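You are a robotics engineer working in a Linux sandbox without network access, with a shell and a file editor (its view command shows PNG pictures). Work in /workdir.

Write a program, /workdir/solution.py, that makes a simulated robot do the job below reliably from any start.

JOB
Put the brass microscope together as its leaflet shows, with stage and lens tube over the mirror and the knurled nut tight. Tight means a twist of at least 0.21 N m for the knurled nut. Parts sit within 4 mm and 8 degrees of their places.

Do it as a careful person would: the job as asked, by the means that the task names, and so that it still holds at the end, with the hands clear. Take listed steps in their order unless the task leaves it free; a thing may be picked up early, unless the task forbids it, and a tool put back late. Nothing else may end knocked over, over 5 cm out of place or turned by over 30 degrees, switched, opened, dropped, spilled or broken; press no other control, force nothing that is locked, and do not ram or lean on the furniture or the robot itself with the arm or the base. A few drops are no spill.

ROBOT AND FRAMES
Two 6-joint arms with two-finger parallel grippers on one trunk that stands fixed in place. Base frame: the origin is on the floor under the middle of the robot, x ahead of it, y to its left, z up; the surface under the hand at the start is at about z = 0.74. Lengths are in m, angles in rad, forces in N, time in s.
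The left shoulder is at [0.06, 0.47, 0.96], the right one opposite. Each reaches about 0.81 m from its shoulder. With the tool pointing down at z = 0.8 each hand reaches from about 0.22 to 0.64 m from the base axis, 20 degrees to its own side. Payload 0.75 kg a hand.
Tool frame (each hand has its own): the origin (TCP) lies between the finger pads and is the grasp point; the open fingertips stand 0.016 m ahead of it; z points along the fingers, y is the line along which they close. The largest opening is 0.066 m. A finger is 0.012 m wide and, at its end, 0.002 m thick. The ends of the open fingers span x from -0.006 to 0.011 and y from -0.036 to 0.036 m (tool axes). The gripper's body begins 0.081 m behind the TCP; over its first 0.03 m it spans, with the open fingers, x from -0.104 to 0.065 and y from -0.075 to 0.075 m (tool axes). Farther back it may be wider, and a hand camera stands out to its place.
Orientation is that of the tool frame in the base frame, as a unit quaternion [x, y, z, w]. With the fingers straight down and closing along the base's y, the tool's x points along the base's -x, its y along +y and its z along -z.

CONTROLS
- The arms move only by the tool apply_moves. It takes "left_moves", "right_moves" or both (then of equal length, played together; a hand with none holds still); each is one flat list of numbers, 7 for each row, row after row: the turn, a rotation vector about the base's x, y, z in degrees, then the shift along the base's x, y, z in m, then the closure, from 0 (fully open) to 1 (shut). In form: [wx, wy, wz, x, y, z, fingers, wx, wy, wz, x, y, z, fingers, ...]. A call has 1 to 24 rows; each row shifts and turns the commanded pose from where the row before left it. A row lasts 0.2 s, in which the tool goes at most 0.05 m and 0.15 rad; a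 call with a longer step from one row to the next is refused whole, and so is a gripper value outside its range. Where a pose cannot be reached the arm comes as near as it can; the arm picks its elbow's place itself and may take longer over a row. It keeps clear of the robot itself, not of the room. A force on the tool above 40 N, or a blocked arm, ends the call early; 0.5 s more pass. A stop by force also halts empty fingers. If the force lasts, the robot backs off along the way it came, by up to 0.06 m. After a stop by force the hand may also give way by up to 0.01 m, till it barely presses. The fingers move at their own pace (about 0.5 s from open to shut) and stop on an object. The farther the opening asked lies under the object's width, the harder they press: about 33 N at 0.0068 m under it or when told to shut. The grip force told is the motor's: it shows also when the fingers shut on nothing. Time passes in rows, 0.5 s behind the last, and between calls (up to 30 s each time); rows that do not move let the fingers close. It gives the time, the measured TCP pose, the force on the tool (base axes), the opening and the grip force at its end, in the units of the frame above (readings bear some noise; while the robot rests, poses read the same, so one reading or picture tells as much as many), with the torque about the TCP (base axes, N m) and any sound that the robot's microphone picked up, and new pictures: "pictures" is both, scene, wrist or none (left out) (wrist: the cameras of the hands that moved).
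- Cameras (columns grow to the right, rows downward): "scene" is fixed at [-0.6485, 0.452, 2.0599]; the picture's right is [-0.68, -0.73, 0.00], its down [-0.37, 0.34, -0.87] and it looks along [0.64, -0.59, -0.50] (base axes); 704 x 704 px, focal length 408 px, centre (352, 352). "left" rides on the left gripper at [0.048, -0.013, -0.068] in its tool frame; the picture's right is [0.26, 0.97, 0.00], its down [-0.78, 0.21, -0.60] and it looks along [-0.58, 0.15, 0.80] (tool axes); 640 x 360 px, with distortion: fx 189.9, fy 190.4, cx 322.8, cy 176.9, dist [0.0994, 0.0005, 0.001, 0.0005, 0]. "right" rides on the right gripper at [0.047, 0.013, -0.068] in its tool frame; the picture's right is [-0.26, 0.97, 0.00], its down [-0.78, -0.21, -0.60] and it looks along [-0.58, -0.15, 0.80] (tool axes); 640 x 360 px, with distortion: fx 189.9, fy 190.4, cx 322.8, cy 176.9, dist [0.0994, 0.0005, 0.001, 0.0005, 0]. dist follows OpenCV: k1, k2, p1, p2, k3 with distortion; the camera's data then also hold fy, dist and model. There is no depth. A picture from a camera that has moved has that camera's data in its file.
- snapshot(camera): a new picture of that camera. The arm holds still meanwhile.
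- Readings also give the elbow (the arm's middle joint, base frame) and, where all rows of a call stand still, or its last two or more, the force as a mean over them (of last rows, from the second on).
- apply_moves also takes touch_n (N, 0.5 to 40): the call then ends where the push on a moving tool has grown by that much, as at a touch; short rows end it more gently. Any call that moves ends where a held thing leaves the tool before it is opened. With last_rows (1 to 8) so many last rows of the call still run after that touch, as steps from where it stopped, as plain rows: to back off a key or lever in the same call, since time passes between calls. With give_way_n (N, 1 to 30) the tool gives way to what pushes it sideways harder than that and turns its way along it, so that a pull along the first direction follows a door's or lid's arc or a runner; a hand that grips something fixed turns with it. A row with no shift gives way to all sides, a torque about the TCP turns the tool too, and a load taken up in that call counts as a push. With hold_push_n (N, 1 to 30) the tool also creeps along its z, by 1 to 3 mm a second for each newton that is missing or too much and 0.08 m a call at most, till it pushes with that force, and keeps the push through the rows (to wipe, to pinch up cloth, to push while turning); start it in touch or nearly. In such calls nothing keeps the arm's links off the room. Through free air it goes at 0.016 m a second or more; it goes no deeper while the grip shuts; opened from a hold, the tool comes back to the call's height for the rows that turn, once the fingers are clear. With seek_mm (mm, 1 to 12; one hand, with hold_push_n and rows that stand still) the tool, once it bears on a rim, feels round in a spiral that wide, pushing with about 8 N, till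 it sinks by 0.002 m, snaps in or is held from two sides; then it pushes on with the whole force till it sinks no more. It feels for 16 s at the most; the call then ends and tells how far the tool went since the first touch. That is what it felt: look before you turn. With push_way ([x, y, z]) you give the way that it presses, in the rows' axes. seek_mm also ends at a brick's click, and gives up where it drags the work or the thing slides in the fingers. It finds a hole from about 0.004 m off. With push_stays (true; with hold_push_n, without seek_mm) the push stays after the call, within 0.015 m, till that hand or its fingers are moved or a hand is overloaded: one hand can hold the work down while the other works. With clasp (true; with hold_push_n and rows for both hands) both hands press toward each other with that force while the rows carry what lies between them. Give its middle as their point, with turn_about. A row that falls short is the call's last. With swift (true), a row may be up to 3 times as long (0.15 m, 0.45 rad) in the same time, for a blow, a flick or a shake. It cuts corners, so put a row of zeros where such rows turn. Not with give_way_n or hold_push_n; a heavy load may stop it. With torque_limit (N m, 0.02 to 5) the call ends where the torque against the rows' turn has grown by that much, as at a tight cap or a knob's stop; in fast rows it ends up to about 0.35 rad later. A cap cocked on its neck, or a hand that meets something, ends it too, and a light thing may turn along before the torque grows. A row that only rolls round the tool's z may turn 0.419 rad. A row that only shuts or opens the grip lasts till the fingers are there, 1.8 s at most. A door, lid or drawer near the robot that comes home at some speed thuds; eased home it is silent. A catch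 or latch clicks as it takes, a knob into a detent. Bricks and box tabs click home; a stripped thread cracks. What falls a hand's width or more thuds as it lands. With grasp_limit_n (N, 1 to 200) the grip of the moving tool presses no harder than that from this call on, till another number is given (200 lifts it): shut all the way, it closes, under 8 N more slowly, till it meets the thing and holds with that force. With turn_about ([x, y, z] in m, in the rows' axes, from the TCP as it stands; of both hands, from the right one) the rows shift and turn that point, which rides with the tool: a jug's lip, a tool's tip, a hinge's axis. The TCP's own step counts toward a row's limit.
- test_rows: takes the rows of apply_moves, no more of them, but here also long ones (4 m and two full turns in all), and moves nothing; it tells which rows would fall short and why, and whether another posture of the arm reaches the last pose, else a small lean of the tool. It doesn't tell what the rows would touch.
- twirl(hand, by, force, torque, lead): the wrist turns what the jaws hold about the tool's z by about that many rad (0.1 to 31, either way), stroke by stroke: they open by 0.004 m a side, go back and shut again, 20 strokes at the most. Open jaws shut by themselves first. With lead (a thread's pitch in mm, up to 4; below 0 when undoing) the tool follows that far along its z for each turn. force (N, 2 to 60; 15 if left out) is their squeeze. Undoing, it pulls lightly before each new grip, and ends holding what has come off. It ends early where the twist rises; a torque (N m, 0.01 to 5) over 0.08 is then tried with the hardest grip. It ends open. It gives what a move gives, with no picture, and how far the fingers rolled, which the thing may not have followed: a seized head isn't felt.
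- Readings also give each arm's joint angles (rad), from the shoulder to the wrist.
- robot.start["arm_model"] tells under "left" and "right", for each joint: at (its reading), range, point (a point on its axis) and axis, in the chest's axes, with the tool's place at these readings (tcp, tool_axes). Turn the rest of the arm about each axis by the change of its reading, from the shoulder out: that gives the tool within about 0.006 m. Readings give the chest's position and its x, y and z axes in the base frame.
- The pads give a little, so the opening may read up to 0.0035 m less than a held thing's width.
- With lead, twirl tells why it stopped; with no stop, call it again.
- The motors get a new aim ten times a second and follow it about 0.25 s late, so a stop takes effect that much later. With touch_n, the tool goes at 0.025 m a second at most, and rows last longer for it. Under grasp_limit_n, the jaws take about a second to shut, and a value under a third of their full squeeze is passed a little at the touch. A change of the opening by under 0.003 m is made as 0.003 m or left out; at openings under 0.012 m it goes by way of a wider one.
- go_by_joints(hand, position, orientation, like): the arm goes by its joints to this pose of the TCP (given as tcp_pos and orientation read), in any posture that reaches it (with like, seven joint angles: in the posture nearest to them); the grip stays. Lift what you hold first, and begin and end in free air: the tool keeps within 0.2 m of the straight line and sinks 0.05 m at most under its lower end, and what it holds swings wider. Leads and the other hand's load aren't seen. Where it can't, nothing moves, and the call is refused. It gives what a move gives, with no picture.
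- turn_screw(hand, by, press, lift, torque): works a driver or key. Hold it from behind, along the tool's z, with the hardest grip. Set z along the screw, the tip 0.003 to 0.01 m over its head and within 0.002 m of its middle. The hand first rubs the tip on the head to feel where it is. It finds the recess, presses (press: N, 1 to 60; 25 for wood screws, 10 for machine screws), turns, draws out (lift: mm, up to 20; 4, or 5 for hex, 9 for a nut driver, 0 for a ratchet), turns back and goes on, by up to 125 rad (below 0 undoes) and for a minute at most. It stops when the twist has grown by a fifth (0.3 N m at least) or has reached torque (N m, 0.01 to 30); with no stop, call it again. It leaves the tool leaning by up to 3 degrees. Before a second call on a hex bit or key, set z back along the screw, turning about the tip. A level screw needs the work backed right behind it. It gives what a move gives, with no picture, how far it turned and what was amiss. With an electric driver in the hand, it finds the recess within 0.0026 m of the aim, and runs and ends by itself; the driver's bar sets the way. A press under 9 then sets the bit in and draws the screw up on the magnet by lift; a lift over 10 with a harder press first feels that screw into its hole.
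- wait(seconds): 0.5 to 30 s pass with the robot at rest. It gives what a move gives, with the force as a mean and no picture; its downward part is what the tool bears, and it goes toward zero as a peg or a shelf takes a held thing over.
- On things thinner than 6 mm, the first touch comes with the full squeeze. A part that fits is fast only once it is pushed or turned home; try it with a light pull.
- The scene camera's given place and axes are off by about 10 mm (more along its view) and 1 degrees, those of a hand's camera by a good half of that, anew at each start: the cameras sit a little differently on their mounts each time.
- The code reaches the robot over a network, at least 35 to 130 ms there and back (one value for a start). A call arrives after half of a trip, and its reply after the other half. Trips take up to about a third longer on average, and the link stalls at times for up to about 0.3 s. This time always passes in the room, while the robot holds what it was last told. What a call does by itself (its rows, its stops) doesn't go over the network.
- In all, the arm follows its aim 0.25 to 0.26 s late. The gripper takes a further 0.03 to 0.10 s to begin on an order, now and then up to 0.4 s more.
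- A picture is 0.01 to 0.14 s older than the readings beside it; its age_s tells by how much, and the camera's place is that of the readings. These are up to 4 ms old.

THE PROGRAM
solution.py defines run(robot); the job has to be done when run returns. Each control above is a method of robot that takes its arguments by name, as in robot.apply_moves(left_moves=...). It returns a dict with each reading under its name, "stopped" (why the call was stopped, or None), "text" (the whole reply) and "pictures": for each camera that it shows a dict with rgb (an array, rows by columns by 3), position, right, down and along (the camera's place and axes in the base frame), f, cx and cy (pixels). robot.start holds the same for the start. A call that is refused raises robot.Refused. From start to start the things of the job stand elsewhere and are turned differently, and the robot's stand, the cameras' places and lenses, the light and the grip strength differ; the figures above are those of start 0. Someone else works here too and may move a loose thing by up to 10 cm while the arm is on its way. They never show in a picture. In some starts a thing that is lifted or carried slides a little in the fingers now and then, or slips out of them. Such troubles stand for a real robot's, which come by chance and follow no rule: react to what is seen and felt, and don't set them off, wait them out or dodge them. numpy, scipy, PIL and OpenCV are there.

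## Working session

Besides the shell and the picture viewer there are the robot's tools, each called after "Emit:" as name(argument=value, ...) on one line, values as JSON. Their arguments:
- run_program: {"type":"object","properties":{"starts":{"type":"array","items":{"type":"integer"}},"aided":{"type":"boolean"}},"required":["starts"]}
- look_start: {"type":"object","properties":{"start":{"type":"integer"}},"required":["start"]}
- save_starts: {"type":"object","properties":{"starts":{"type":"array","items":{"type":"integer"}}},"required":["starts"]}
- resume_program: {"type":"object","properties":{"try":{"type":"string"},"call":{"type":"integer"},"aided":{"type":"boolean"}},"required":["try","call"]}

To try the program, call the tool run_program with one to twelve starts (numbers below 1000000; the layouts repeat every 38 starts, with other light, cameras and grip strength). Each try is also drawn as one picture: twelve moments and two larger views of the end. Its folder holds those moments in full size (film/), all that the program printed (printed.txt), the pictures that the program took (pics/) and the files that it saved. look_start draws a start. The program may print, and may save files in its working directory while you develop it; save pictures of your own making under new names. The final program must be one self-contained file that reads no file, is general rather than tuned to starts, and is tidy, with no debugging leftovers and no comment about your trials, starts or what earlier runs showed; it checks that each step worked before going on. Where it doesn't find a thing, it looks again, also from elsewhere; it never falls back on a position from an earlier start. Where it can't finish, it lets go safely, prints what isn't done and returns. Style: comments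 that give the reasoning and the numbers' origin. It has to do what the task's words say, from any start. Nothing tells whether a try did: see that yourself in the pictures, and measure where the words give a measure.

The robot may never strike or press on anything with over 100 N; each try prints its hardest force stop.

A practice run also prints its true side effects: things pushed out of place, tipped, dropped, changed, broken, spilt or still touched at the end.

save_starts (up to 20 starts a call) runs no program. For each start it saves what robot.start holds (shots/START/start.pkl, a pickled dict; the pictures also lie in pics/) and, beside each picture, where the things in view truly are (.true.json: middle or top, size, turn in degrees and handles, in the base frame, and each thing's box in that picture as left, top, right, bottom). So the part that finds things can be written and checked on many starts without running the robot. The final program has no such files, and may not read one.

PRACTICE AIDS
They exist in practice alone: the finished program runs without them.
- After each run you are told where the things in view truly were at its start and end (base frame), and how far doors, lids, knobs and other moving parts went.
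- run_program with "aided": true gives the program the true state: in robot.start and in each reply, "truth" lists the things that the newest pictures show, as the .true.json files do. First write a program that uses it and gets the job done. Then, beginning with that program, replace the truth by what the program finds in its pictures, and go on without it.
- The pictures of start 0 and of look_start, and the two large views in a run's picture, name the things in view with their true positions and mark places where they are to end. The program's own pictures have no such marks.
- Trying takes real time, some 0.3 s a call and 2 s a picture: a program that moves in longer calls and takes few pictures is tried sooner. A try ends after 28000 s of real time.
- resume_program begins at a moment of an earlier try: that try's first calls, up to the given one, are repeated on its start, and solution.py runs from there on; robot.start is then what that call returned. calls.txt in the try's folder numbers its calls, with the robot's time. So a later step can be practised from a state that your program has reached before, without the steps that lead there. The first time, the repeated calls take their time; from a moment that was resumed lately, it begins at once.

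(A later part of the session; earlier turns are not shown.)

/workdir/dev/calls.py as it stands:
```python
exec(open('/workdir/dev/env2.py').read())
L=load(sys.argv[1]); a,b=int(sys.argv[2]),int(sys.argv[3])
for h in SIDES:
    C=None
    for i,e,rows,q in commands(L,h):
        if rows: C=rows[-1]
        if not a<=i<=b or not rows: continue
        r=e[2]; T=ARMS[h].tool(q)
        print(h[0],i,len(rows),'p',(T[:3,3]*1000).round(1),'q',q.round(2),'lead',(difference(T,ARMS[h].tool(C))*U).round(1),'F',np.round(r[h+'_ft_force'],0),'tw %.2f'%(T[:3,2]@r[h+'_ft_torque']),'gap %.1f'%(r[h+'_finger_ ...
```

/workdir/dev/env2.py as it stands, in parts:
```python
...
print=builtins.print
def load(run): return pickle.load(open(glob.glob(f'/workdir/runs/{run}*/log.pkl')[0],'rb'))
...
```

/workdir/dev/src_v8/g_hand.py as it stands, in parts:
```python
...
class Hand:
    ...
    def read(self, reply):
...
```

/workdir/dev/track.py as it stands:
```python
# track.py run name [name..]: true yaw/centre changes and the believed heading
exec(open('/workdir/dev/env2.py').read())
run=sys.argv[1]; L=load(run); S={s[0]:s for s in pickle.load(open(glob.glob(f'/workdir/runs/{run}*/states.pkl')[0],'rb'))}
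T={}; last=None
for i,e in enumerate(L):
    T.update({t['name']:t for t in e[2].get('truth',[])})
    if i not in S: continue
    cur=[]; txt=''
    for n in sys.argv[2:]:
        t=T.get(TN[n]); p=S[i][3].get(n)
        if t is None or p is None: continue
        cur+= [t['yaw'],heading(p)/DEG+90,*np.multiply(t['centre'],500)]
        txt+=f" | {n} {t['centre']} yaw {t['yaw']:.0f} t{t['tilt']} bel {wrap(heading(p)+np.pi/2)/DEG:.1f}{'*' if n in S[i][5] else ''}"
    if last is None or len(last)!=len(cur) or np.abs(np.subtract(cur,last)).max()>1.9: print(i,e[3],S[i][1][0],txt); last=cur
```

View /workdir/runs/029_start18/film.png

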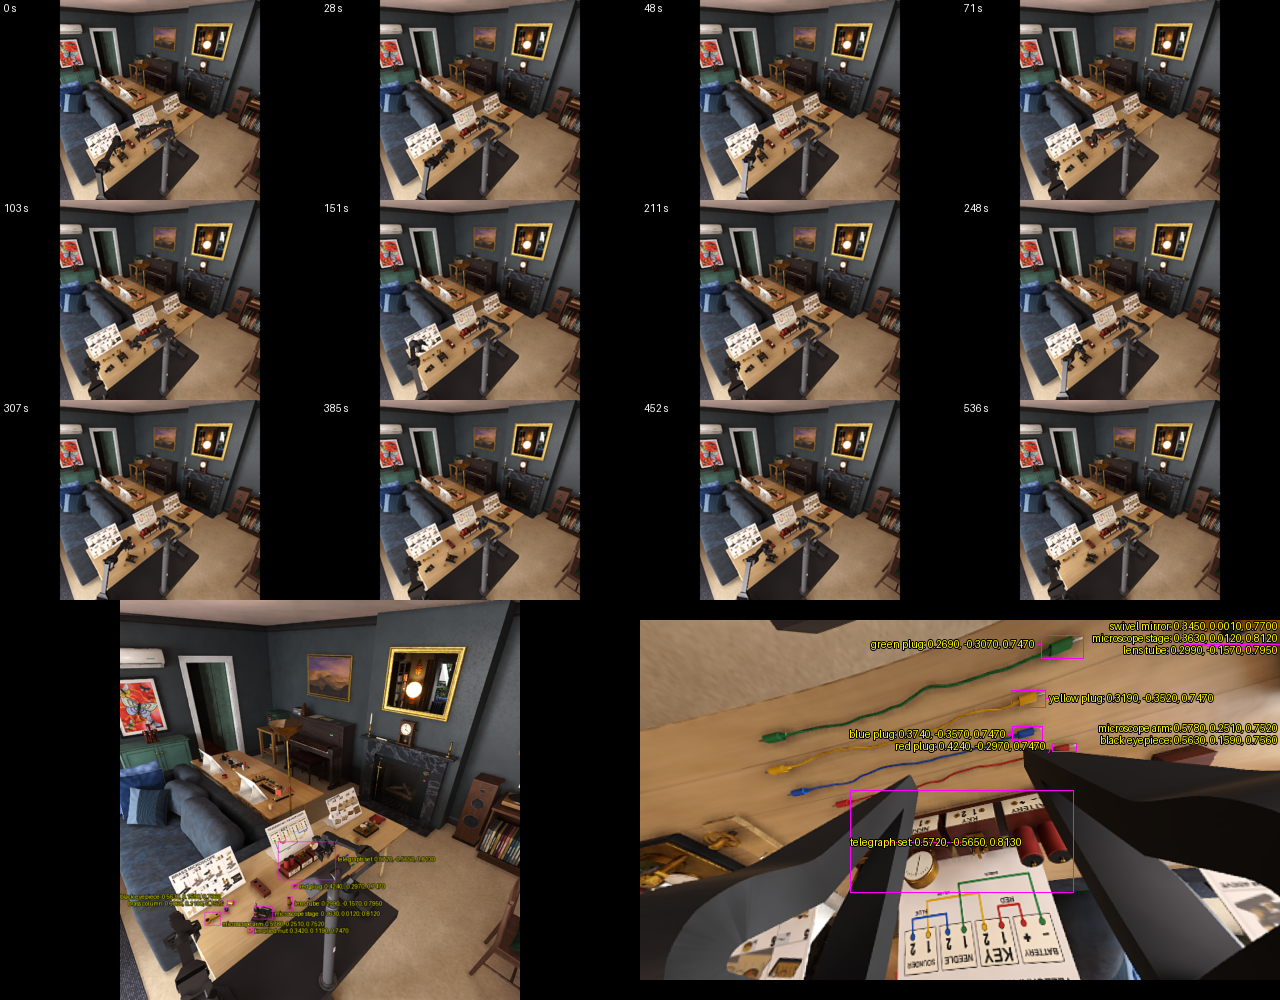

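```bash
cd /workdir && export OMP_NUM_THREADS=1 OPENBLAS_NUM_THREADS=1; grep -h "STOP" runs/02*/dbg.txt | sed -E 's/[0-9]+(\.[0-9]+)?/N/g' | cut -c1-330 | sort | uniq -c | sort -rn | head -20; grep STOP runs/029_start18/dbg.txt | cut -c1-400; python3 dev/calls.py 029_start18 60 92 | cut -c1-200; cat dev/plansim.py
```

```text
     21    STOP N apply_moves None ["row N (row N: the arm would meet the robot's body; short by N m and N rad)"]
      8    STOP N apply_moves stopped in row N (left hand): the force on the tool passed its limit at N N (the readings are from after the stop); the commanded pose is now the measured one []
      6    STOP N apply_moves stopped in row N (left hand): the held thing left the tool; the commanded pose is now the measured one []
      2    STOP N apply_moves stopped in row N (right hand): the torque grew by the amount asked; the commanded pose is now the measured one []
      1    STOP N apply_moves stopped in row N (right hand): the force on the tool passed its limit at N N (the readings are from after the stop); the commanded pose is now the measured one []
      1    STOP N apply_moves stopped in row N (left hand): the arm was blocked; the commanded pose is now the measured one []
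      1    STOP N apply_moves None ["row N (row N: the arm can't take that pose from this posture; short by N m and N rad)"]
   STOP 111 apply_moves stopped in row 14 (left hand): the arm was blocked; the commanded pose is now the measured one []
   STOP 244 apply_moves stopped in row 1 (left hand): the held thing left the tool; the commanded pose is now the measured one []
l 68 22 p [506.2  80.6 915.7] q [ 0.64  0.8   0.84  0.23  1.33 -0.87] lead [ 0.  -1.5 -0.  -1.4 -1.7  0.4] F [-2.  1.  1.] tw -0.06 gap 28.0   
l 69 1 p [506.1  80.6 915.5] q [ 0.64  0.8   0.84  0.23  1.33 -0.87] lead [ 0.  -1.5 -0.  -1.3 -1.7  0.6] F [-1.  2.  1.] tw -0.03 gap 28.0 P  
l 70 2 p [506.8  80.2 908.8] q [ 0.64  0.8   0.86  0.23  1.31 -0.88] lead [ 0.2 -1.5 -0.  -2.1 -1.4 -2. ] F [ 1. -1.  2.] tw -0.04 gap 28.0   
l 71 3 p [505.5  81.1 895.8] q [ 0.64  0.8   0.9   0.24  1.27 -0.89] lead [ 0.3 -1.9 -0.  -1.5 -2.2 -0.2] F [ 1. -1.  2.] tw -0.01 gap 28.0   
l 72 2 p [505.   80.2 886. ] q [ 0.65  0.8   0.93  0.23  1.23 -0.9 ] lead [ 0.3 -2.   0.1 -0.8 -1.9  1. ] F [ 2. -1.  2.] tw -0.07 gap 28.0   
l 73 2 p [504.1  81.4 874.8] q [ 0.65  0.8   0.96  0.23  1.19 -0.9 ] lead [ 0.3 -2.   0.1  0.5 -3.2  3.9] F [ 4. -3.  0.] tw -0.05 gap 28.0   
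l 74 2 p [505.2  79.9 870.7] q [ 0.65  0.81  0.96  0.22  1.18 -0.9 ] lead [ 0.2 -1.7  0.   0.4 -2.7  1. ] F [-0.  1.  1.] tw 0.01 gap 28.0   
l 75 3 p [505.6  79.9 860.6] q [ 0.65  0.82  0.98  0.22  1.15 -0.91] lead [ 0.1 -1.5  0.2  0.1 -2.7  0.4] F [ 1. -0.  2.] tw -0.01 gap 28.0   
l 76 3 p [505.7  79.7 852.1] q [ 0.65  0.83  1.    0.23  1.13 -0.92] lead [ 0.1 -1.4  0.3 -0.3 -2.6 -1.2] F [1. 0. 1.] tw -0.08 gap 28.0   
l 77 3 p [505.1  79.9 841.3] q [ 0.65  0.84  1.02  0.23  1.09 -0.92] lead [ 0.2 -1.3  0.1 -0.1 -2.8 -1.1] F [ 0. -1.  2.] tw -0.01 gap 28.0   
l 78 1 p [505.2  79.9 840.2] q [ 0.65  0.84  1.02  0.23  1.1  -0.92] lead [ 0.1 -1.4  0.1 -0.2 -2.8  0. ] F [-1.  2.  1.] tw 0.01 gap 28.0 P  
l 79 2 p [505.8  79.6 833.9] q [ 0.65  0.85  1.02  0.23  1.08 -0.92] lead [ 0.1 -1.1  0.  -0.6 -2.5 -0.6] F [ 1. -0.  2.] tw -0.01 gap 28.0   
l 80 2 p [505.1  78.  827.7] q [ 0.65  0.86  1.02  0.24  1.07 -0.93] lead [ 0.4 -1.3  0.1 -0.1 -0.6 -1.7] F [ 1. -1.  2.] tw -0.00 gap 28.0   
l 81 1 p [503.4  79.4 824.3] q [ 0.65  0.86  1.04  0.24  1.06 -0.94] lead [ 0.5 -1.5  0.3  1.8 -0.6  0.8] F [ 2. -2.  4.] tw -0.01 gap 28.0   
l 82 1 p [502.6  79.8 824.2] q [ 0.65  0.86  1.04  0.24  1.06 -0.94] lead [ 0.5 -1.9  0.5  4.1 -0.7  2.4] F [-6.  4.  2.] tw -0.01 gap 28.0   
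l 83 1 p [504.5  80.2 824.6] q [ 0.65  0.86  1.02  0.23  1.07 -0.93] lead [ 0.1 -2.1  0.5  4.2 -1.   3.5] F [-1.  2.  1.] tw -0.02 gap 28.0   
l 84 2 p [505.1  80.1 824.6] q [ 0.65  0.86  1.02  0.23  1.07 -0.93] lead [ 0.1 -2.   0.5  3.6 -0.9  3.5] F [-7.  4. -1.] tw -0.07 gap 11.8   
l 85 3 p [505.1  80.1 824.6] q [ 0.65  0.86  1.02  0.23  1.07 -0.93] lead [ 0.1 -2.   0.5  3.6 -0.9  3.5] F [-5.  4.  1.] tw -0.06 gap 11.8   
l 86 1 p [505.1  80.1 824.6] q [ 0.65  0.86  1.02  0.23  1.07 -0.93] lead [ 0.1 -2.   0.5  3.6 -0.9  3.5] F [-6.  4.  0.] tw -0.10 gap 11.8 P  
l 87 14 p [485.7  74.7 824.7] q [ 0.69  0.79  1.16  0.2   0.97 -0.77] lead [ -0.3   0.5  -4.1 -44.7 -41.8   0.2] F [13.  6.  4.] tw 0.20 gap 12.0   
l 88 7 p [480.1  71.4 824.5] q [ 0.7   0.79  1.17  0.2   0.96 -0.77] lead [ 0.2 -2.2  0.8  9.2  2.4  3.7] F [-1. -2.  2.] tw -0.02 gap 11.8   
l 89 1 p [480.1  71.4 824.5] q [ 0.7   0.79  1.17  0.2   0.96 -0.77] lead [ 0.2 -2.2  0.8  9.2  2.4  3.7] F [-1. -1.  2.] tw -0.03 gap 11.8 P  
l 90 14 p [466.5  67.5 825.1] q [ 0.74  0.74  1.26  0.16  0.88 -0.6 ] lead [ -0.2   0.3  -3.6 -44.1 -38.8   0.6] F [13.  4.  4.] tw 0.20 gap 12.0   
l 91 7 p [463.8  66.4 824.8] q [ 0.74  0.74  1.27  0.16  0.88 -0.6 ] lead [ 0.2 -2.3  0.8 11.9  3.5  4. ] F [-9.  5.  4.] tw -0.12 gap 12.0   
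l 92 1 p [463.9  66.3 824.8] q [ 0.74  0.74  1.26  0.16  0.88 -0.6 ] lead [ 0.2 -2.3  0.9 11.8  3.6  4. ] F [-9.  5.  3.] tw -0.08 gap 12.0 P  
r 60 24 p [ 434.9 -195.6  959.7] q [0.42 0.15 1.89 0.77 0.78 0.52] lead [ 0.6 -0.   0.5 -2.2  2.7  5.2] F [ 5.  3. -0.] tw -0.06 gap 66.0   
r 61 3 p [ 433.8 -195.5  960.3] q [0.42 0.14 1.9  0.78 0.77 0.54] lead [ 0.4 -0.1  0.8 -1.9  3.2  4.3] F [ 4.  2. -1.] tw -0.10 gap 66.0   
r 62 1 p [ 433.7 -195.4  960.3] q [0.42 0.14 1.9  0.78 0.77 0.54] lead [ 0.4 -0.1  0.8 -1.8  3.1  4.3] F [ 5.  2. -0.] tw -0.13 gap 66.0 P  
r 63 16 p [ 544.1 -168.4  945.7] q [0.47 0.41 1.53 0.46 0.62 2.  ] lead [ 1.9 -0.8  0.7  2.3  3.7  4.3] F [-5. -4. -1.] tw -0.06 gap 66.0   
r 64 1 p [ 544.2 -168.3  945.8] q [0.47 0.41 1.53 0.46 0.62 2.  ] lead [ 1.9 -0.8  0.7  2.2  3.6  4.2] F [-4. -2. -1.] tw -0.06 gap 66.0 P  
r 65 11 p [491.2 -34.9 975.3] q [ 0.86  0.75  0.76 -0.23  1.31  2.29] lead [ 1.7  0.   0.4 -1.   2.7  3.9] F [-7. -8. -2.] tw -0.07 gap 66.0   
r 66 1 p [491.2 -34.8 975.3] q [ 0.86  0.75  0.76 -0.23  1.31  2.29] lead [ 1.8  0.1  0.4 -1.   2.6  3.9] F [-4. -6. -1.] tw -0.07 gap 66.0 P  
r 67 19 p [ 271.5 -448.  1030.9] q [ 0.07 -0.49  2.13  0.03  1.49  0.1 ] lead [-0.9  0.4 -0.   0.3  0.1 -5.9] F [4. 2. 1.] tw 0.05 gap 66.0   
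exec(open('/workdir/dev/env2.py').read())
def truth_of(s):
    T={}
    for c in ('scene','left','right'):
        for t in json.load(open(f'/workdir/shots/{s}/pics/000_{c}.true.json'))['things']: T[t['name']]=t
    return T
class Fake:
    def __init__(s,start): s.start=start
def world(s):
    T=truth_of(s); P={n:true_pose(n,T[TN[n]]) for n in PARTS if TN[n] in T}
    if np.dot(P['block'][:3,0],P['mirror'][:3,3]-P['block'][:3,3])<0: P['block']=P['block']@about(2,np.pi)
    F=P['foot']@shift(0.043)
    g=CORNER+CELL*np.stack(np.meshgrid(*[np.arange(n) for n in CELLS],indexing='ij'),-1)
    loc=apply(inv(F),np.dstack([g,np.full(g.shape[:2],TABLE)]))
    table=(loc[...,0]<0.235)&(loc[...,0]>-0.19)&(loc[...,1]>-0.285)&(loc[...,1]<0.37)
    cl=[apply(F,(-0.2-0.36*z,y,z)) for y in np.arange(-0.21,0.22,0.01) for z in np.arange(0,0.27,0.01)]
    cl+=[apply(F,(x,0.385,z)) for x in np.arange(-0.17,-0.04,0.01) for z in np.arange(0,0.15,0.01)]
    return P,np.array(cl),table

def simulate(s,seed=0):
    t0=time.time(); rig=Rig(Fake(shot(0))); out=[]; cnt=collections.Counter(); foot_ok=False
    if s>=1000: P,table,cl=pickle.load(open(sorted(glob.glob(f'/tmp/scene_*_start{s-1000}.pkl'))[-1],'rb'))
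    else: P,cl,table=world(s)
    rng=np.random.default_rng(seed*100+s)
    for n in ORDER:
        if n not in P or (seed and n!='mirror' and rng.random()<0.3):
            base=P.get(n,pose(None,(0.35,P['foot'][1,3]-0.2,TABLE)))
            for k in range(100):
                T=shift(*rng.uniform(-0.07,0.07,2))@base@about(2,rng.uniform(-1,1)); pts=apply(T,PARTS[n].points)
                if table[cells_of(pts)].all() and distance_map(np.vstack([cl]+[apply(P[o],PARTS[o].points) for o in P if o!=n]))[cells_of(pts)].min()>0.015: P[n]=T; break
    try:
      for k in range(25):
        S=Scene(rig.hands,dict(P),cl,table)
        m=None
        if not foot_ok:
            m=S.plan_foot()
            if m is None: foot_ok=True
        if m is None:
            n=next((n for n in ORDER if not S.seated(n)),None)
            if n is None: break
            m=S.plan(n)
            if m is None: out.append('DARE'); S=S.but(-5*MM); m=S.plan(n)
            if m is None: out.append('NOPLAN '+n); P[n]=S.seat_of(n); continue
        want=m; m=S.with_foresight(m,[x for x in ORDER if cnt[x]<3])
        if m is None: out.append(f'BLOCKED {want.name} by {want.blockers}'); break
        cnt[m.name]+=1; d=difference(P[m.name],m.end.place); P[m.name]=m.end.place; final=m.name!='foot' and Scene(rig.hands,P,cl,table).seated(m.name); T=m.end.place@m.grip.tool
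        out.append(f"{m.hand.side[0].upper()}:{m.name[:3]}{'' if final or m.name=='foot' else '>'+m.onto}{'~'*int(np.ceil(m.grip.hold.risk))}/{lean_of(T)/DEG:.0f}{'^' if T[2,0]>0.01 else ''}"+(f'({d[3]*100:.0f},{d[4]*100:.0f},{d[2]/DEG:.0f},ax{abs(T[0,1]):.1f})' if m.name=='foot' else ''))
      else: out.append('LOOP')
    except Trouble as e: out.append('TROUBLE '+str(e))
    print(s,f'{time.time()-t0:.0f}s',' '.join(out),flush=True)
if __name__=='__main__':
    for a in sys.argv[1:]: simulate(*map(int,a.split('.')))
```

```bash
cd /workdir && grep -E "drag|MOVE.*foot|rests.*foot" runs/029_start{18,16,15,32,21}/dbg.txt | sed 's/runs.029_//; s/.dbg.txt//' | cut -c1-170
```

```text
start18:MOVE 67 left foot table lean 15 [   0.   -0.   30. -120.  -60.    0.]
start18:   drag 90 left 108.2 gone 26.2 crept 0.9 force 11 [foot [0.438, 0.072, 0.814] -84 t0]
start18:   drag 93 left 91.4 gone 17.1 crept 1.1 force 11 [foot [0.423, 0.063, 0.814] -78 t0]
start18:   drag 96 left 79.7 gone 12.0 crept 1.1 force 11 [foot [0.412, 0.056, 0.814] -72 t0]
start18:   drag 99 left 74.6 gone 5.6 crept 1.3 force 11 [foot [0.407, 0.052, 0.814] -68 t0]
start18:   drag 102 left 37.9 gone 37.0 crept 1.6 force 14 [foot [0.379, 0.027, 0.814] -65 t0]
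start18:   drag 105 left 14.5 gone 23.4 crept 1.5 force 14 [foot [0.359, 0.014, 0.814] -62 t0]
start18:   drag 108 left 14.3 gone 0.9 crept 1.5 force 14 [foot [0.358, 0.014, 0.815] -61 t0]
start18:   drag 111 left 18.0 gone 32.3 crept 1.8 force 17 [foot [0.331, -0.004, 0.815] -61 t1]
start16:MOVE 42 left foot table lean 25 [   0.   -0.   15. -120.    0.    0.]
start16:   drag 62 left 101.6 gone 19.8 crept 2.4 force 11 [foot [0.444, 0.038, 0.814] -86 t0]
start16:   drag 65 left 84.2 gone 18.9 crept 3.6 force 11 [foot [0.427, 0.04, 0.814] -81 t0]
start16:   drag 68 left 64.6 gone 20.3 crept 5.1 force 11 [foot [0.407, 0.039, 0.814] -78 t0]
start16:  rests [ 0.05  0.05 -2.78 63.02 14.01  0.01] [foot [0.407, 0.039, 0.814] -78 t0]
start16:MOVE 78 left foot table lean 10 [  0.   0.   0. -80. -20.   0.]
start16:   drag 105 left 56.7 gone 26.1 crept 0.7 force 11 [foot [0.381, 0.036, 0.814] -78 t0]
start16:   drag 108 left 34.4 gone 22.4 crept 0.8 force 11 [foot [0.359, 0.031, 0.814] -77 t0]
start16:   drag 111 left 10.2 gone 24.6 crept 0.9 force 11 [foot [0.336, 0.024, 0.814] -77 t0]
start16:  rests [-0.01 -0.01  0.87  8.9   5.58  0.02] [foot [0.336, 0.024, 0.814] -77 t0]
start15:MOVE 60 left foot table lean 25 [   0.   -0.   30. -100.   20.    0.]
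start15:   drag 80 left 83.5 gone 22.1 crept 2.1 force 11 [foot [0.447, 0.043, 0.814] -80 t0]
start15:   drag 83 left 66.9 gone 20.0 crept 3.5 force 11 [foot [0.431, 0.048, 0.814] -72 t0]
start15:   drag 86 left 50.2 gone 18.8 crept 5.8 force 11 [foot [0.415, 0.049, 0.814] -65 t0]
start15:  rests [-0.03 -0.11 -5.37 48.87 12.36 -0.07] [foot [0.415, 0.049, 0.814] -65 t0]
start15:MOVE 96 left foot table lean 5 [  -0.   -0.  -15. -100.  -40.    0.]
start15:   drag 119 left 86.0 gone 21.7 crept 1.5 force 11 [foot [0.393, 0.045, 0.814] -68 t0]
start15:   drag 122 left 73.6 gone 12.6 crept 1.6 force 11 [foot [0.381, 0.043, 0.814] -70 t0]
start15:   drag 125 left 60.7 gone 13.2 crept 1.5 force 11 [foot [0.367, 0.041, 0.814] -71 t0]
start15:   drag 128 left 47.2 gone 13.9 crept 1.6 force 11 [foot [0.354, 0.039, 0.814] -73 t0]
start15:   drag 131 left 31.5 gone 16.2 crept 1.4 force 11 [foot [0.338, 0.034, 0.814] -75 t0]
start15:   drag 134 left 12.9 gone 18.9 crept 0.8 force 11 [foot [0.322, 0.027, 0.814] -78 t0]
start15:   drag 137 left 13.1 gone 0.3 crept 1.0 force 11 [foot [0.322, 0.027, 0.814] -78 t0]
start15:   drag 140 left 4.3 gone 13.0 crept 0.9 force 14 [foot [0.31, 0.021, 0.814] -79 t0]
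start15:  rests [ 0.01  0.02  1.32 -2.71  3.73  0.02] [foot [0.31, 0.021, 0.814] -79 t0]
start32:MOVE 80 left foot table lean 50 [  -0.    0.   15. -160.   40.    0.]
start32:   drag 100 left 142.9 gone 22.7 crept 3.7 force 11 [foot [0.543, 0.043, 0.814] -87 t0]
start32:   drag 103 left 120.7 gone 22.8 crept 5.9 force 11 [foot [0.522, 0.051, 0.814] -85 t0]
start32:  rests [  0.01   0.09 -10.29 118.02 -20.94  -0.18] [foot [0.522, 0.051, 0.814] -85 t0]
start32:MOVE 152 left foot table lean 35 [  -0.   -0.   15. -120.   20.    0.]
start32:   drag 177 left 96.9 gone 26.7 crept 0.4 force 11 [foot [0.499, 0.062, 0.814] -80 t0]
start32:   drag 180 left 74.0 gone 25.2 crept 0.3 force 11 [foot [0.476, 0.07, 0.814] -77 t0]
start32:   drag 183 left 48.9 gone 27.0 crept 0.8 force 11 [foot [0.451, 0.074, 0.814] -73 t0]
start32:   drag 186 left 26.9 gone 23.0 crept 0.5 force 11 [foot [0.429, 0.073, 0.814] -71 t0]
start32:   drag 189 left 2.3 gone 24.6 crept 1.0 force 11 [foot [0.407, 0.062, 0.814] -70 t0]
start32:  rests [-0.02 -0.    0.55  1.98  1.61 -0.04] [foot [0.407, 0.062, 0.814] -70 t0]
start21:MOVE 60 left foot table lean 45 [ -0.  -0.  30. -40. 120.   0.]
start21:   drag 80 left 97.9 gone 28.4 crept 1.1 force 11 [foot [0.455, 0.008, 0.814] -83 t0]
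start21:   drag 83 left 69.2 gone 28.8 crept 1.0 force 11 [foot [0.447, 0.03, 0.814] -77 t0]
start21:   drag 86 left 42.8 gone 26.4 crept 1.1 force 11 [foot [0.44, 0.05, 0.814] -70 t0]
start21:   drag 89 left 16.6 gone 26.2 crept 1.6 force 11 [foot [0.432, 0.07, 0.814] -64 t0]
start21:   drag 92 left 2.7 gone 14.0 crept 1.8 force 11 [foot [0.429, 0.081, 0.814] -61 t0]
start21:  rests [-0.15  0.05 -0.44 -0.12 -4.36 -0.25] [foot [0.429, 0.081, 0.814] -61 t0]
```

```bash
cd /workdir && export OMP_NUM_THREADS=1 OPENBLAS_NUM_THREADS=1; grep -l "robot's body" runs/02*/dbg.txt; cat > /tmp/t.py <<'E'
exec(open('/workdir/dev/env2.py').read())
L=load('029_start16')
for i in (740,741,751,752):
    print(i,L[i][0],{k:v for k,v in L[i][1].items() if 'moves' not in k}); print(L[i][2]['text'][:900].split('truth')[0]); print()
E
python3 /tmp/t.py; python3 dev/calls.py 029_start16 724 756 | cut -c1-170
```

```text
runs/026_start8/dbg.txt
740 apply_moves {'pictures': 'none'}
time: 1168.5
left_tcp_pos: [0.2774, 0.4468, 1.0352]
left_orientation: [0.003, 1.0, -0.027, 0.0]
left_ft_force: [1.0, -0.6, 0.3]
left_ft_torque: [0.05, -0.04, 0.03]
left_finger_gap: 0.0398
left_gripper_force: 0.0
left_joint angles: [0.058, -0.466, 0.0, 2.103, 0.054, 1.503, 0.049]
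left_elbow: [-0.021, 0.475, 1.255]
right_tcp_pos: [0.6049, -0.0975, 0.7859]
right_orientation: [-0.342, 0.9, 0.111, 0.245]
right_ft_force: [10.7, 5.8, 11.6]
right_ft_torque: [0.14, 0.23, -0.16]
right_finger_gap: 0.0417
right_gripper_force: 0.1
right_joint angles: [0.564, 0.99, 0.0, 0.986, 0.194, 0.644, -0.286]
right_elbow: [0.2991, -0.3182, 1.075]
right joints allow a turn about the tool's z of: [3.316, -2.618]
chest position: [-0.0, 0.0001, 0.96]
chest axes: [[1.0, 0.0, 0.0001], [0.0, 1.0, -0.0001], [-0.0001, 0.0001, 1.0]]

741 apply_moves {'pictures': 'none'}
time: 1169.9
left_tcp_pos: [0.2774, 0.4468, 1.0352]
left_orientation: [0.003, 1.0, -0.027, 0.0]
left_ft_force: [1.6, -1.1, 0.7]
left_mean force: [0.95, -0.49, 0.09]
left_ft_torque: [0.0, -0.01, 0.07]
left_finger_gap: 0.0398
left_gripper_force: 0.1
left_joint angles: [0.058, -0.466, 0.0, 2.103, 0.054, 1.503, 0.049]
left_elbow: [-0.021, 0.475, 1.255]
right_tcp_pos: [0.6058, -0.0979, 0.7864]
right_orientation: [-0.341, 0.9, 0.112, 0.246]
right_ft_force: [2.7, 1.1, -0.3]
right_mean force: [1.67, 0.76, -0.01]
right_ft_torque: [-0.02, 0.07, 0.02]
right_finger_gap: 0.0499
right_gripper_force: 0.0
right_joint angles: [0.564, 0.988, 0.0, 0.988, 0.197, 0.641, -0.29]
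right_elbow: [0.3001, -0.3189, 1.0749]
right hand out of reach, approached as far as the arm can: row 1 (row 1: the arm can't take that pose from this posture; short by 0.0 m and 0.087 rad)
right joints allow a turn about the tool's z 

751 apply_moves {'pictures': 'none'}
time: 1183.3
left_tcp_pos: [0.2771, 0.447, 1.0352]
left_orientation: [0.003, 1.0, -0.027, 0.0]
left_ft_force: [1.2, -0.4, -0.2]
left_ft_torque: [-0.02, 0.03, 0.03]
left_finger_gap: 0.0398
left_gripper_force: 0.0
left_joint angles: [0.056, -0.466, 0.0, 2.103, 0.054, 1.503, 0.047]
left_elbow: [-0.0222, 0.4751, 1.2551]
right_tcp_pos: [0.6028, -0.0977, 0.8202]
right_orientation: [-0.342, 0.9, 0.112, 0.245]
right_ft_force: [9.2, 5.6, -2.9]
right_ft_torque: [-0.02, 0.06, -0.01]
right_finger_gap: 0.0579
right_gripper_force: 0.0
right_joint angles: [0.565, 0.922, 0.0, 0.998, 0.183, 0.695, -0.271]
right_elbow: [0.292, -0.3231, 1.0939]
right joints allow a turn about the tool's z of: [3.316, -2.793]
chest position: [0.0001, 0.0, 0.96]
chest axes: [[1.0, 0.0, 0.0], [0.0, 1.0, 0.0], [0.0, 0.0, 1.0]]

752 go_by_joints {'hand': 'right', 'position': [0.6028, -0.0977, 0.8202], 'orientation': [-0.34229579786945347, 0.9000400242436191, 0.11191757851670267, 0.2454302286586094], 'like': [0.5659669531600225, 0.9196086088175132, 0.0, 1.0024884599317136, 0.18271660547329086, 0.6927727373821414, -0.27019977050299354]}
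time: 1184.3
left_tcp_pos: [0.2771, 0.447, 1.0352]
left_orientation: [0.003, 1.0, -0.027, 0.0]
left_ft_force: [1.0, -1.0, -0.2]
left_ft_torque: [0.06, 0.01, 0.0]
left_finger_gap: 0.0398
left_gripper_force: 0.1
left_joint angles: [0.056, -0.466, 0.0, 2.103, 0.054, 1.503, 0.047]
left_elbow: [-0.0222, 0.4751, 1.2551]
right_tcp_pos: [0.6, -0.0995, 0.8112]
right_orientation: [-0.343, 0.902, 0.111, 0.237]
right_ft_force: [0.6, -0.9, 0.8]
right_ft_torque: [0.06, -0.02, 0.0]
right_finger_gap: 0.0579
right_gripper_force: 0.0
right_joint angles: [0.565, 0.932, 0.0, 1.005, 0.183, 0.696, -0.271]
right_elbow: [0.2931, -0.3217, 1.0909]
chest position: [0.0001, 0.0, 0.96]
chest axes: [[1.0, 0.0, 0.0], [0.0, 1.0, 0.0], [0.0, 0.0, 1.0]]

l 724 17 p [ 278.7  446.3 1036.4] q [ 0.06 -0.46  2.1   0.05  1.5   0.05] lead [ 0.7  0.1 -0.  -4.  -1.4 -9.9] F [ 4. -0.  1.] tw -0.06 gap 39.8   
r 725 22 p [605.  -99.7 823.5] q [ 0.56  0.92  0.99  0.21  0.71 -0.29] lead [-0.6 -0.7 -0.2 -0.1  1.8 -0.2] F [0. 1. 2.] tw 0.03 gap 41.8   
r 726 1 p [604.8 -99.8 823.1] q [ 0.56  0.92  0.99  0.21  0.71 -0.3 ] lead [-0.6 -0.7 -0.2  0.1  1.9  0.2] F [1. 0. 2.] tw -0.02 gap 41.8 P  
r 727 2 p [ 604.9 -101.   812.9] q [ 0.56  0.93  1.    0.21  0.68 -0.3 ] lead [-0.6 -0.5 -0.3 -0.1  3.8  0.4] F [-0. -1.  2.] tw 0.01 gap 41.8   
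r 728 2 p [ 602.3 -101.   798.9] q [ 0.56  0.95  1.    0.2   0.67 -0.29] lead [-0.4 -1.2 -0.5  2.2  5.8  4.7] F [-5. -4.  2.] tw -0.04 gap 41.8   
r 729 2 p [603.6 -98.8 791.6] q [ 0.56  0.97  0.99  0.19  0.66 -0.27] lead [-0.4 -1.3 -0.3  2.3  6.2  5. ] F [-8. -5.  3.] tw 0.02 gap 41.8   
r 730 1 p [603.7 -98.7 791.5] q [ 0.56  0.98  0.99  0.19  0.66 -0.27] lead [-0.4 -1.4 -0.3  2.2  6.1  5.1] F [-7. -5.  4.] tw -0.02 gap 41.8 P  
r 731 2 p [605.8 -97.7 789.3] q [ 0.56  0.98  0.99  0.19  0.65 -0.27] lead [-0.7 -1.   0.1  0.2  5.3  0.9] F [-4. -3.  3.] tw 0.02 gap 41.8   
r 732 2 p [607.7 -95.8 786.6] q [ 0.57  0.99  0.99  0.19  0.62 -0.28] lead [-1.2  0.1  0.3 -2.9  3.1 -5.7] F [3. 0. 5.] tw 0.04 gap 41.8   
r 733 2 p [607.2 -95.8 786.3] q [ 0.57  0.99  0.99  0.2   0.63 -0.29] lead [ -1.6   0.6   0.3  -5.1   1.5 -11. ] F [-2. -2.  7.] tw 0.19 gap 41.7   
r 734 2 p [607.4 -96.  786.3] q [ 0.56  0.99  0.98  0.2   0.63 -0.29] lead [ -2.1   1.2   0.5  -7.5  -0.  -16.3] F [-1. -1. 10.] tw 0.15 gap 41.7   
r 735 2 p [607.4 -96.  786.2] q [ 0.56  0.99  0.99  0.2   0.63 -0.29] lead [ -2.8   1.7   0.8  -9.9  -1.5 -21.5] F [ 3.  2. 10.] tw 0.26 gap 41.7   
r 736 1 p [607.1 -96.2 786.1] q [ 0.56  0.99  0.98  0.2   0.63 -0.29] lead [ -3.2   2.    1.  -12.   -2.9 -25.4] F [ 1.  1. 12.] tw 0.35 gap 41.7   
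r 737 1 p [605.4 -97.2 786. ] q [ 0.56  0.99  0.99  0.19  0.64 -0.29] lead [ -3.2   2.1   1.  -12.4  -3.3 -25.3] F [ 3.  2. 12.] tw 0.33 gap 41.8   
r 738 1 p [605.2 -97.3 786. ] q [ 0.56  0.99  0.99  0.19  0.64 -0.29] lead [ -3.2   2.3   0.9 -13.2  -3.9 -25.3] F [11.  7. 11.] tw 0.31 gap 41.7   
r 739 1 p [605.2 -97.3 786. ] q [ 0.56  0.99  0.99  0.19  0.64 -0.29] lead [ -3.3   2.5   0.9 -13.2  -4.5 -25.3] F [ 9.  6. 12.] tw 0.36 gap 41.7   
r 740 1 p [604.9 -97.5 785.9] q [ 0.56  0.99  0.99  0.19  0.64 -0.28] lead [ -3.4   2.5   1.  -12.9  -4.9 -25.2] F [11.  6. 12.] tw 0.27 gap 41.7   
r 741 2 p [605.8 -97.9 786.4] q [ 0.56  0.99  0.99  0.2   0.64 -0.29] lead [ -3.5   2.7   0.9 -13.8  -4.5 -25.7] F [ 3.  1. -0.] tw 0.00 gap 49.9   
r 742 2 p [605.9 -98.4 786.6] q [ 0.56  0.99  0.99  0.19  0.64 -0.29] lead [ -3.4   2.6   1.  -13.9  -4.  -25.9] F [3. 0. 1.] tw -0.04 gap 57.9   
r 743 5 p [ 601.6 -103.2  785.7] q [ 0.56  0.93  1.12  0.24  0.5  -0.32] lead [-4.9  4.1  2.1 -6.1  3.1 -2.7] F [9. 5. 3.] tw 0.28 gap 57.8   
r 744 3 p [ 594.9 -103.1  787.4] q [ 0.57  0.94  1.07  0.2   0.62 -0.31] lead [-3.6  2.9  1.2  3.5  6.3  6.7] F [-7. -5.  2.] tw -0.02 gap 57.9   
r 745 4 p [601.6 -98.7 801.5] q [ 0.57  0.95  1.    0.19  0.67 -0.28] lead [-3.3  2.6  1.   4.3  5.3  7.4] F [-9. -6.  3.] tw -0.05 gap 57.9   
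r 746 3 p [601.4 -97.3 804.7] q [ 0.57  0.95  0.99  0.19  0.69 -0.28] lead [-3.2  1.8  1.   5.7  4.2 17.9] F [-2. -1. -1.] tw 0.05 gap 57.9   
r 747 4 p [602.4 -97.9 818.1] q [ 0.57  0.93  0.99  0.18  0.71 -0.27] lead [-3.   1.5  1.   4.2  4.2 23. ] F [ 8.  3. -3.] tw -0.03 gap 57.9   
r 748 1 p [603.7 -97.2 820. ] q [ 0.57  0.93  0.99  0.18  0.7  -0.27] lead [-3.   1.6  1.   3.   3.5 21.1] F [10.  7. -3.] tw 0.02 gap 57.9   
r 749 1 p [603.2 -97.7 819.9] q [ 0.57  0.92  1.    0.18  0.7  -0.27] lead [-3.   1.6  1.1  3.5  3.5 21.2] F [10.  7. -2.] tw 0.01 gap 57.9   
r 750 1 p [603.2 -97.7 820.1] q [ 0.57  0.92  1.    0.18  0.69 -0.27] lead [-3.   1.6  1.1  3.5  3.3 21. ] F [ 9.  6. -2.] tw -0.00 gap 57.9   
r 751 1 p [602.8 -97.7 820.2] q [ 0.57  0.92  1.    0.18  0.69 -0.27] lead [-3.   1.6  1.2  3.9  3.2 20.9] F [ 9.  6. -3.] tw 0.02 gap 57.9   
r 753 24 p [ 617.2 -241.2  914.6] q [ 0.39  0.64  1.16 -0.    0.91 -2.24] lead [-1.  -5.5  0.6  6.7  1.4 45.1] F [ 9.  6. -0.] tw 0.09 gap 65.8   
r 754 2 p [ 617.2 -241.3  914.7] q [ 0.39  0.64  1.16 -0.    0.91 -2.24] lead [-1.  -5.5  0.7  6.7  1.5 45. ] F [ 8.  4. -1.] tw 0.09 gap 65.8   
r 755 1 p [ 617.1 -241.4  914.8] q [ 0.39  0.64  1.17 -0.    0.91 -2.24] lead [-1.  -5.4  0.7  6.8  1.6 44.9] F [ 9.  4. -1.] tw 0.07 gap 65.8 P  
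r 756 11 p [ 535.7 -151.1  912.1] q [ 0.8   0.72  1.1  -0.67  1.23 -1.4 ] lead [-1.7 -3.4  1.3  6.   7.6 32.1] F [-5. -6.  0.] tw -0.05 gap 65.8   
```

```bash
cd /workdir && export OMP_NUM_THREADS=1 OPENBLAS_NUM_THREADS=1; python3 dev/over.py /tmp/a.png 2 1 0 0 640 360 029_start16:726 029_start16:730 029_start16:755 029_start16:767; python3 dev/track.py 029_start16 eyepiece block | tail -22 | cut -c1-200
```

```text
1 survey l Traceback (most recent call last):
  File "/workdir/dev/track.py", line 14, in <module>
    if last is None or len(last)!=len(cur) or np.abs(np.subtract(cur,last)).max()>1.9: print(i,e[3],S[i][1][0],txt); last=cur
                                              ~~~~~~~~~~~~~~~~~~~~~~~~~~~~~~~~~^^
    return umr_maximum(a, axis, None, out, keepdims, initial, where)
ValueError: zero-size array to reduction operation maximum which has no identity
```

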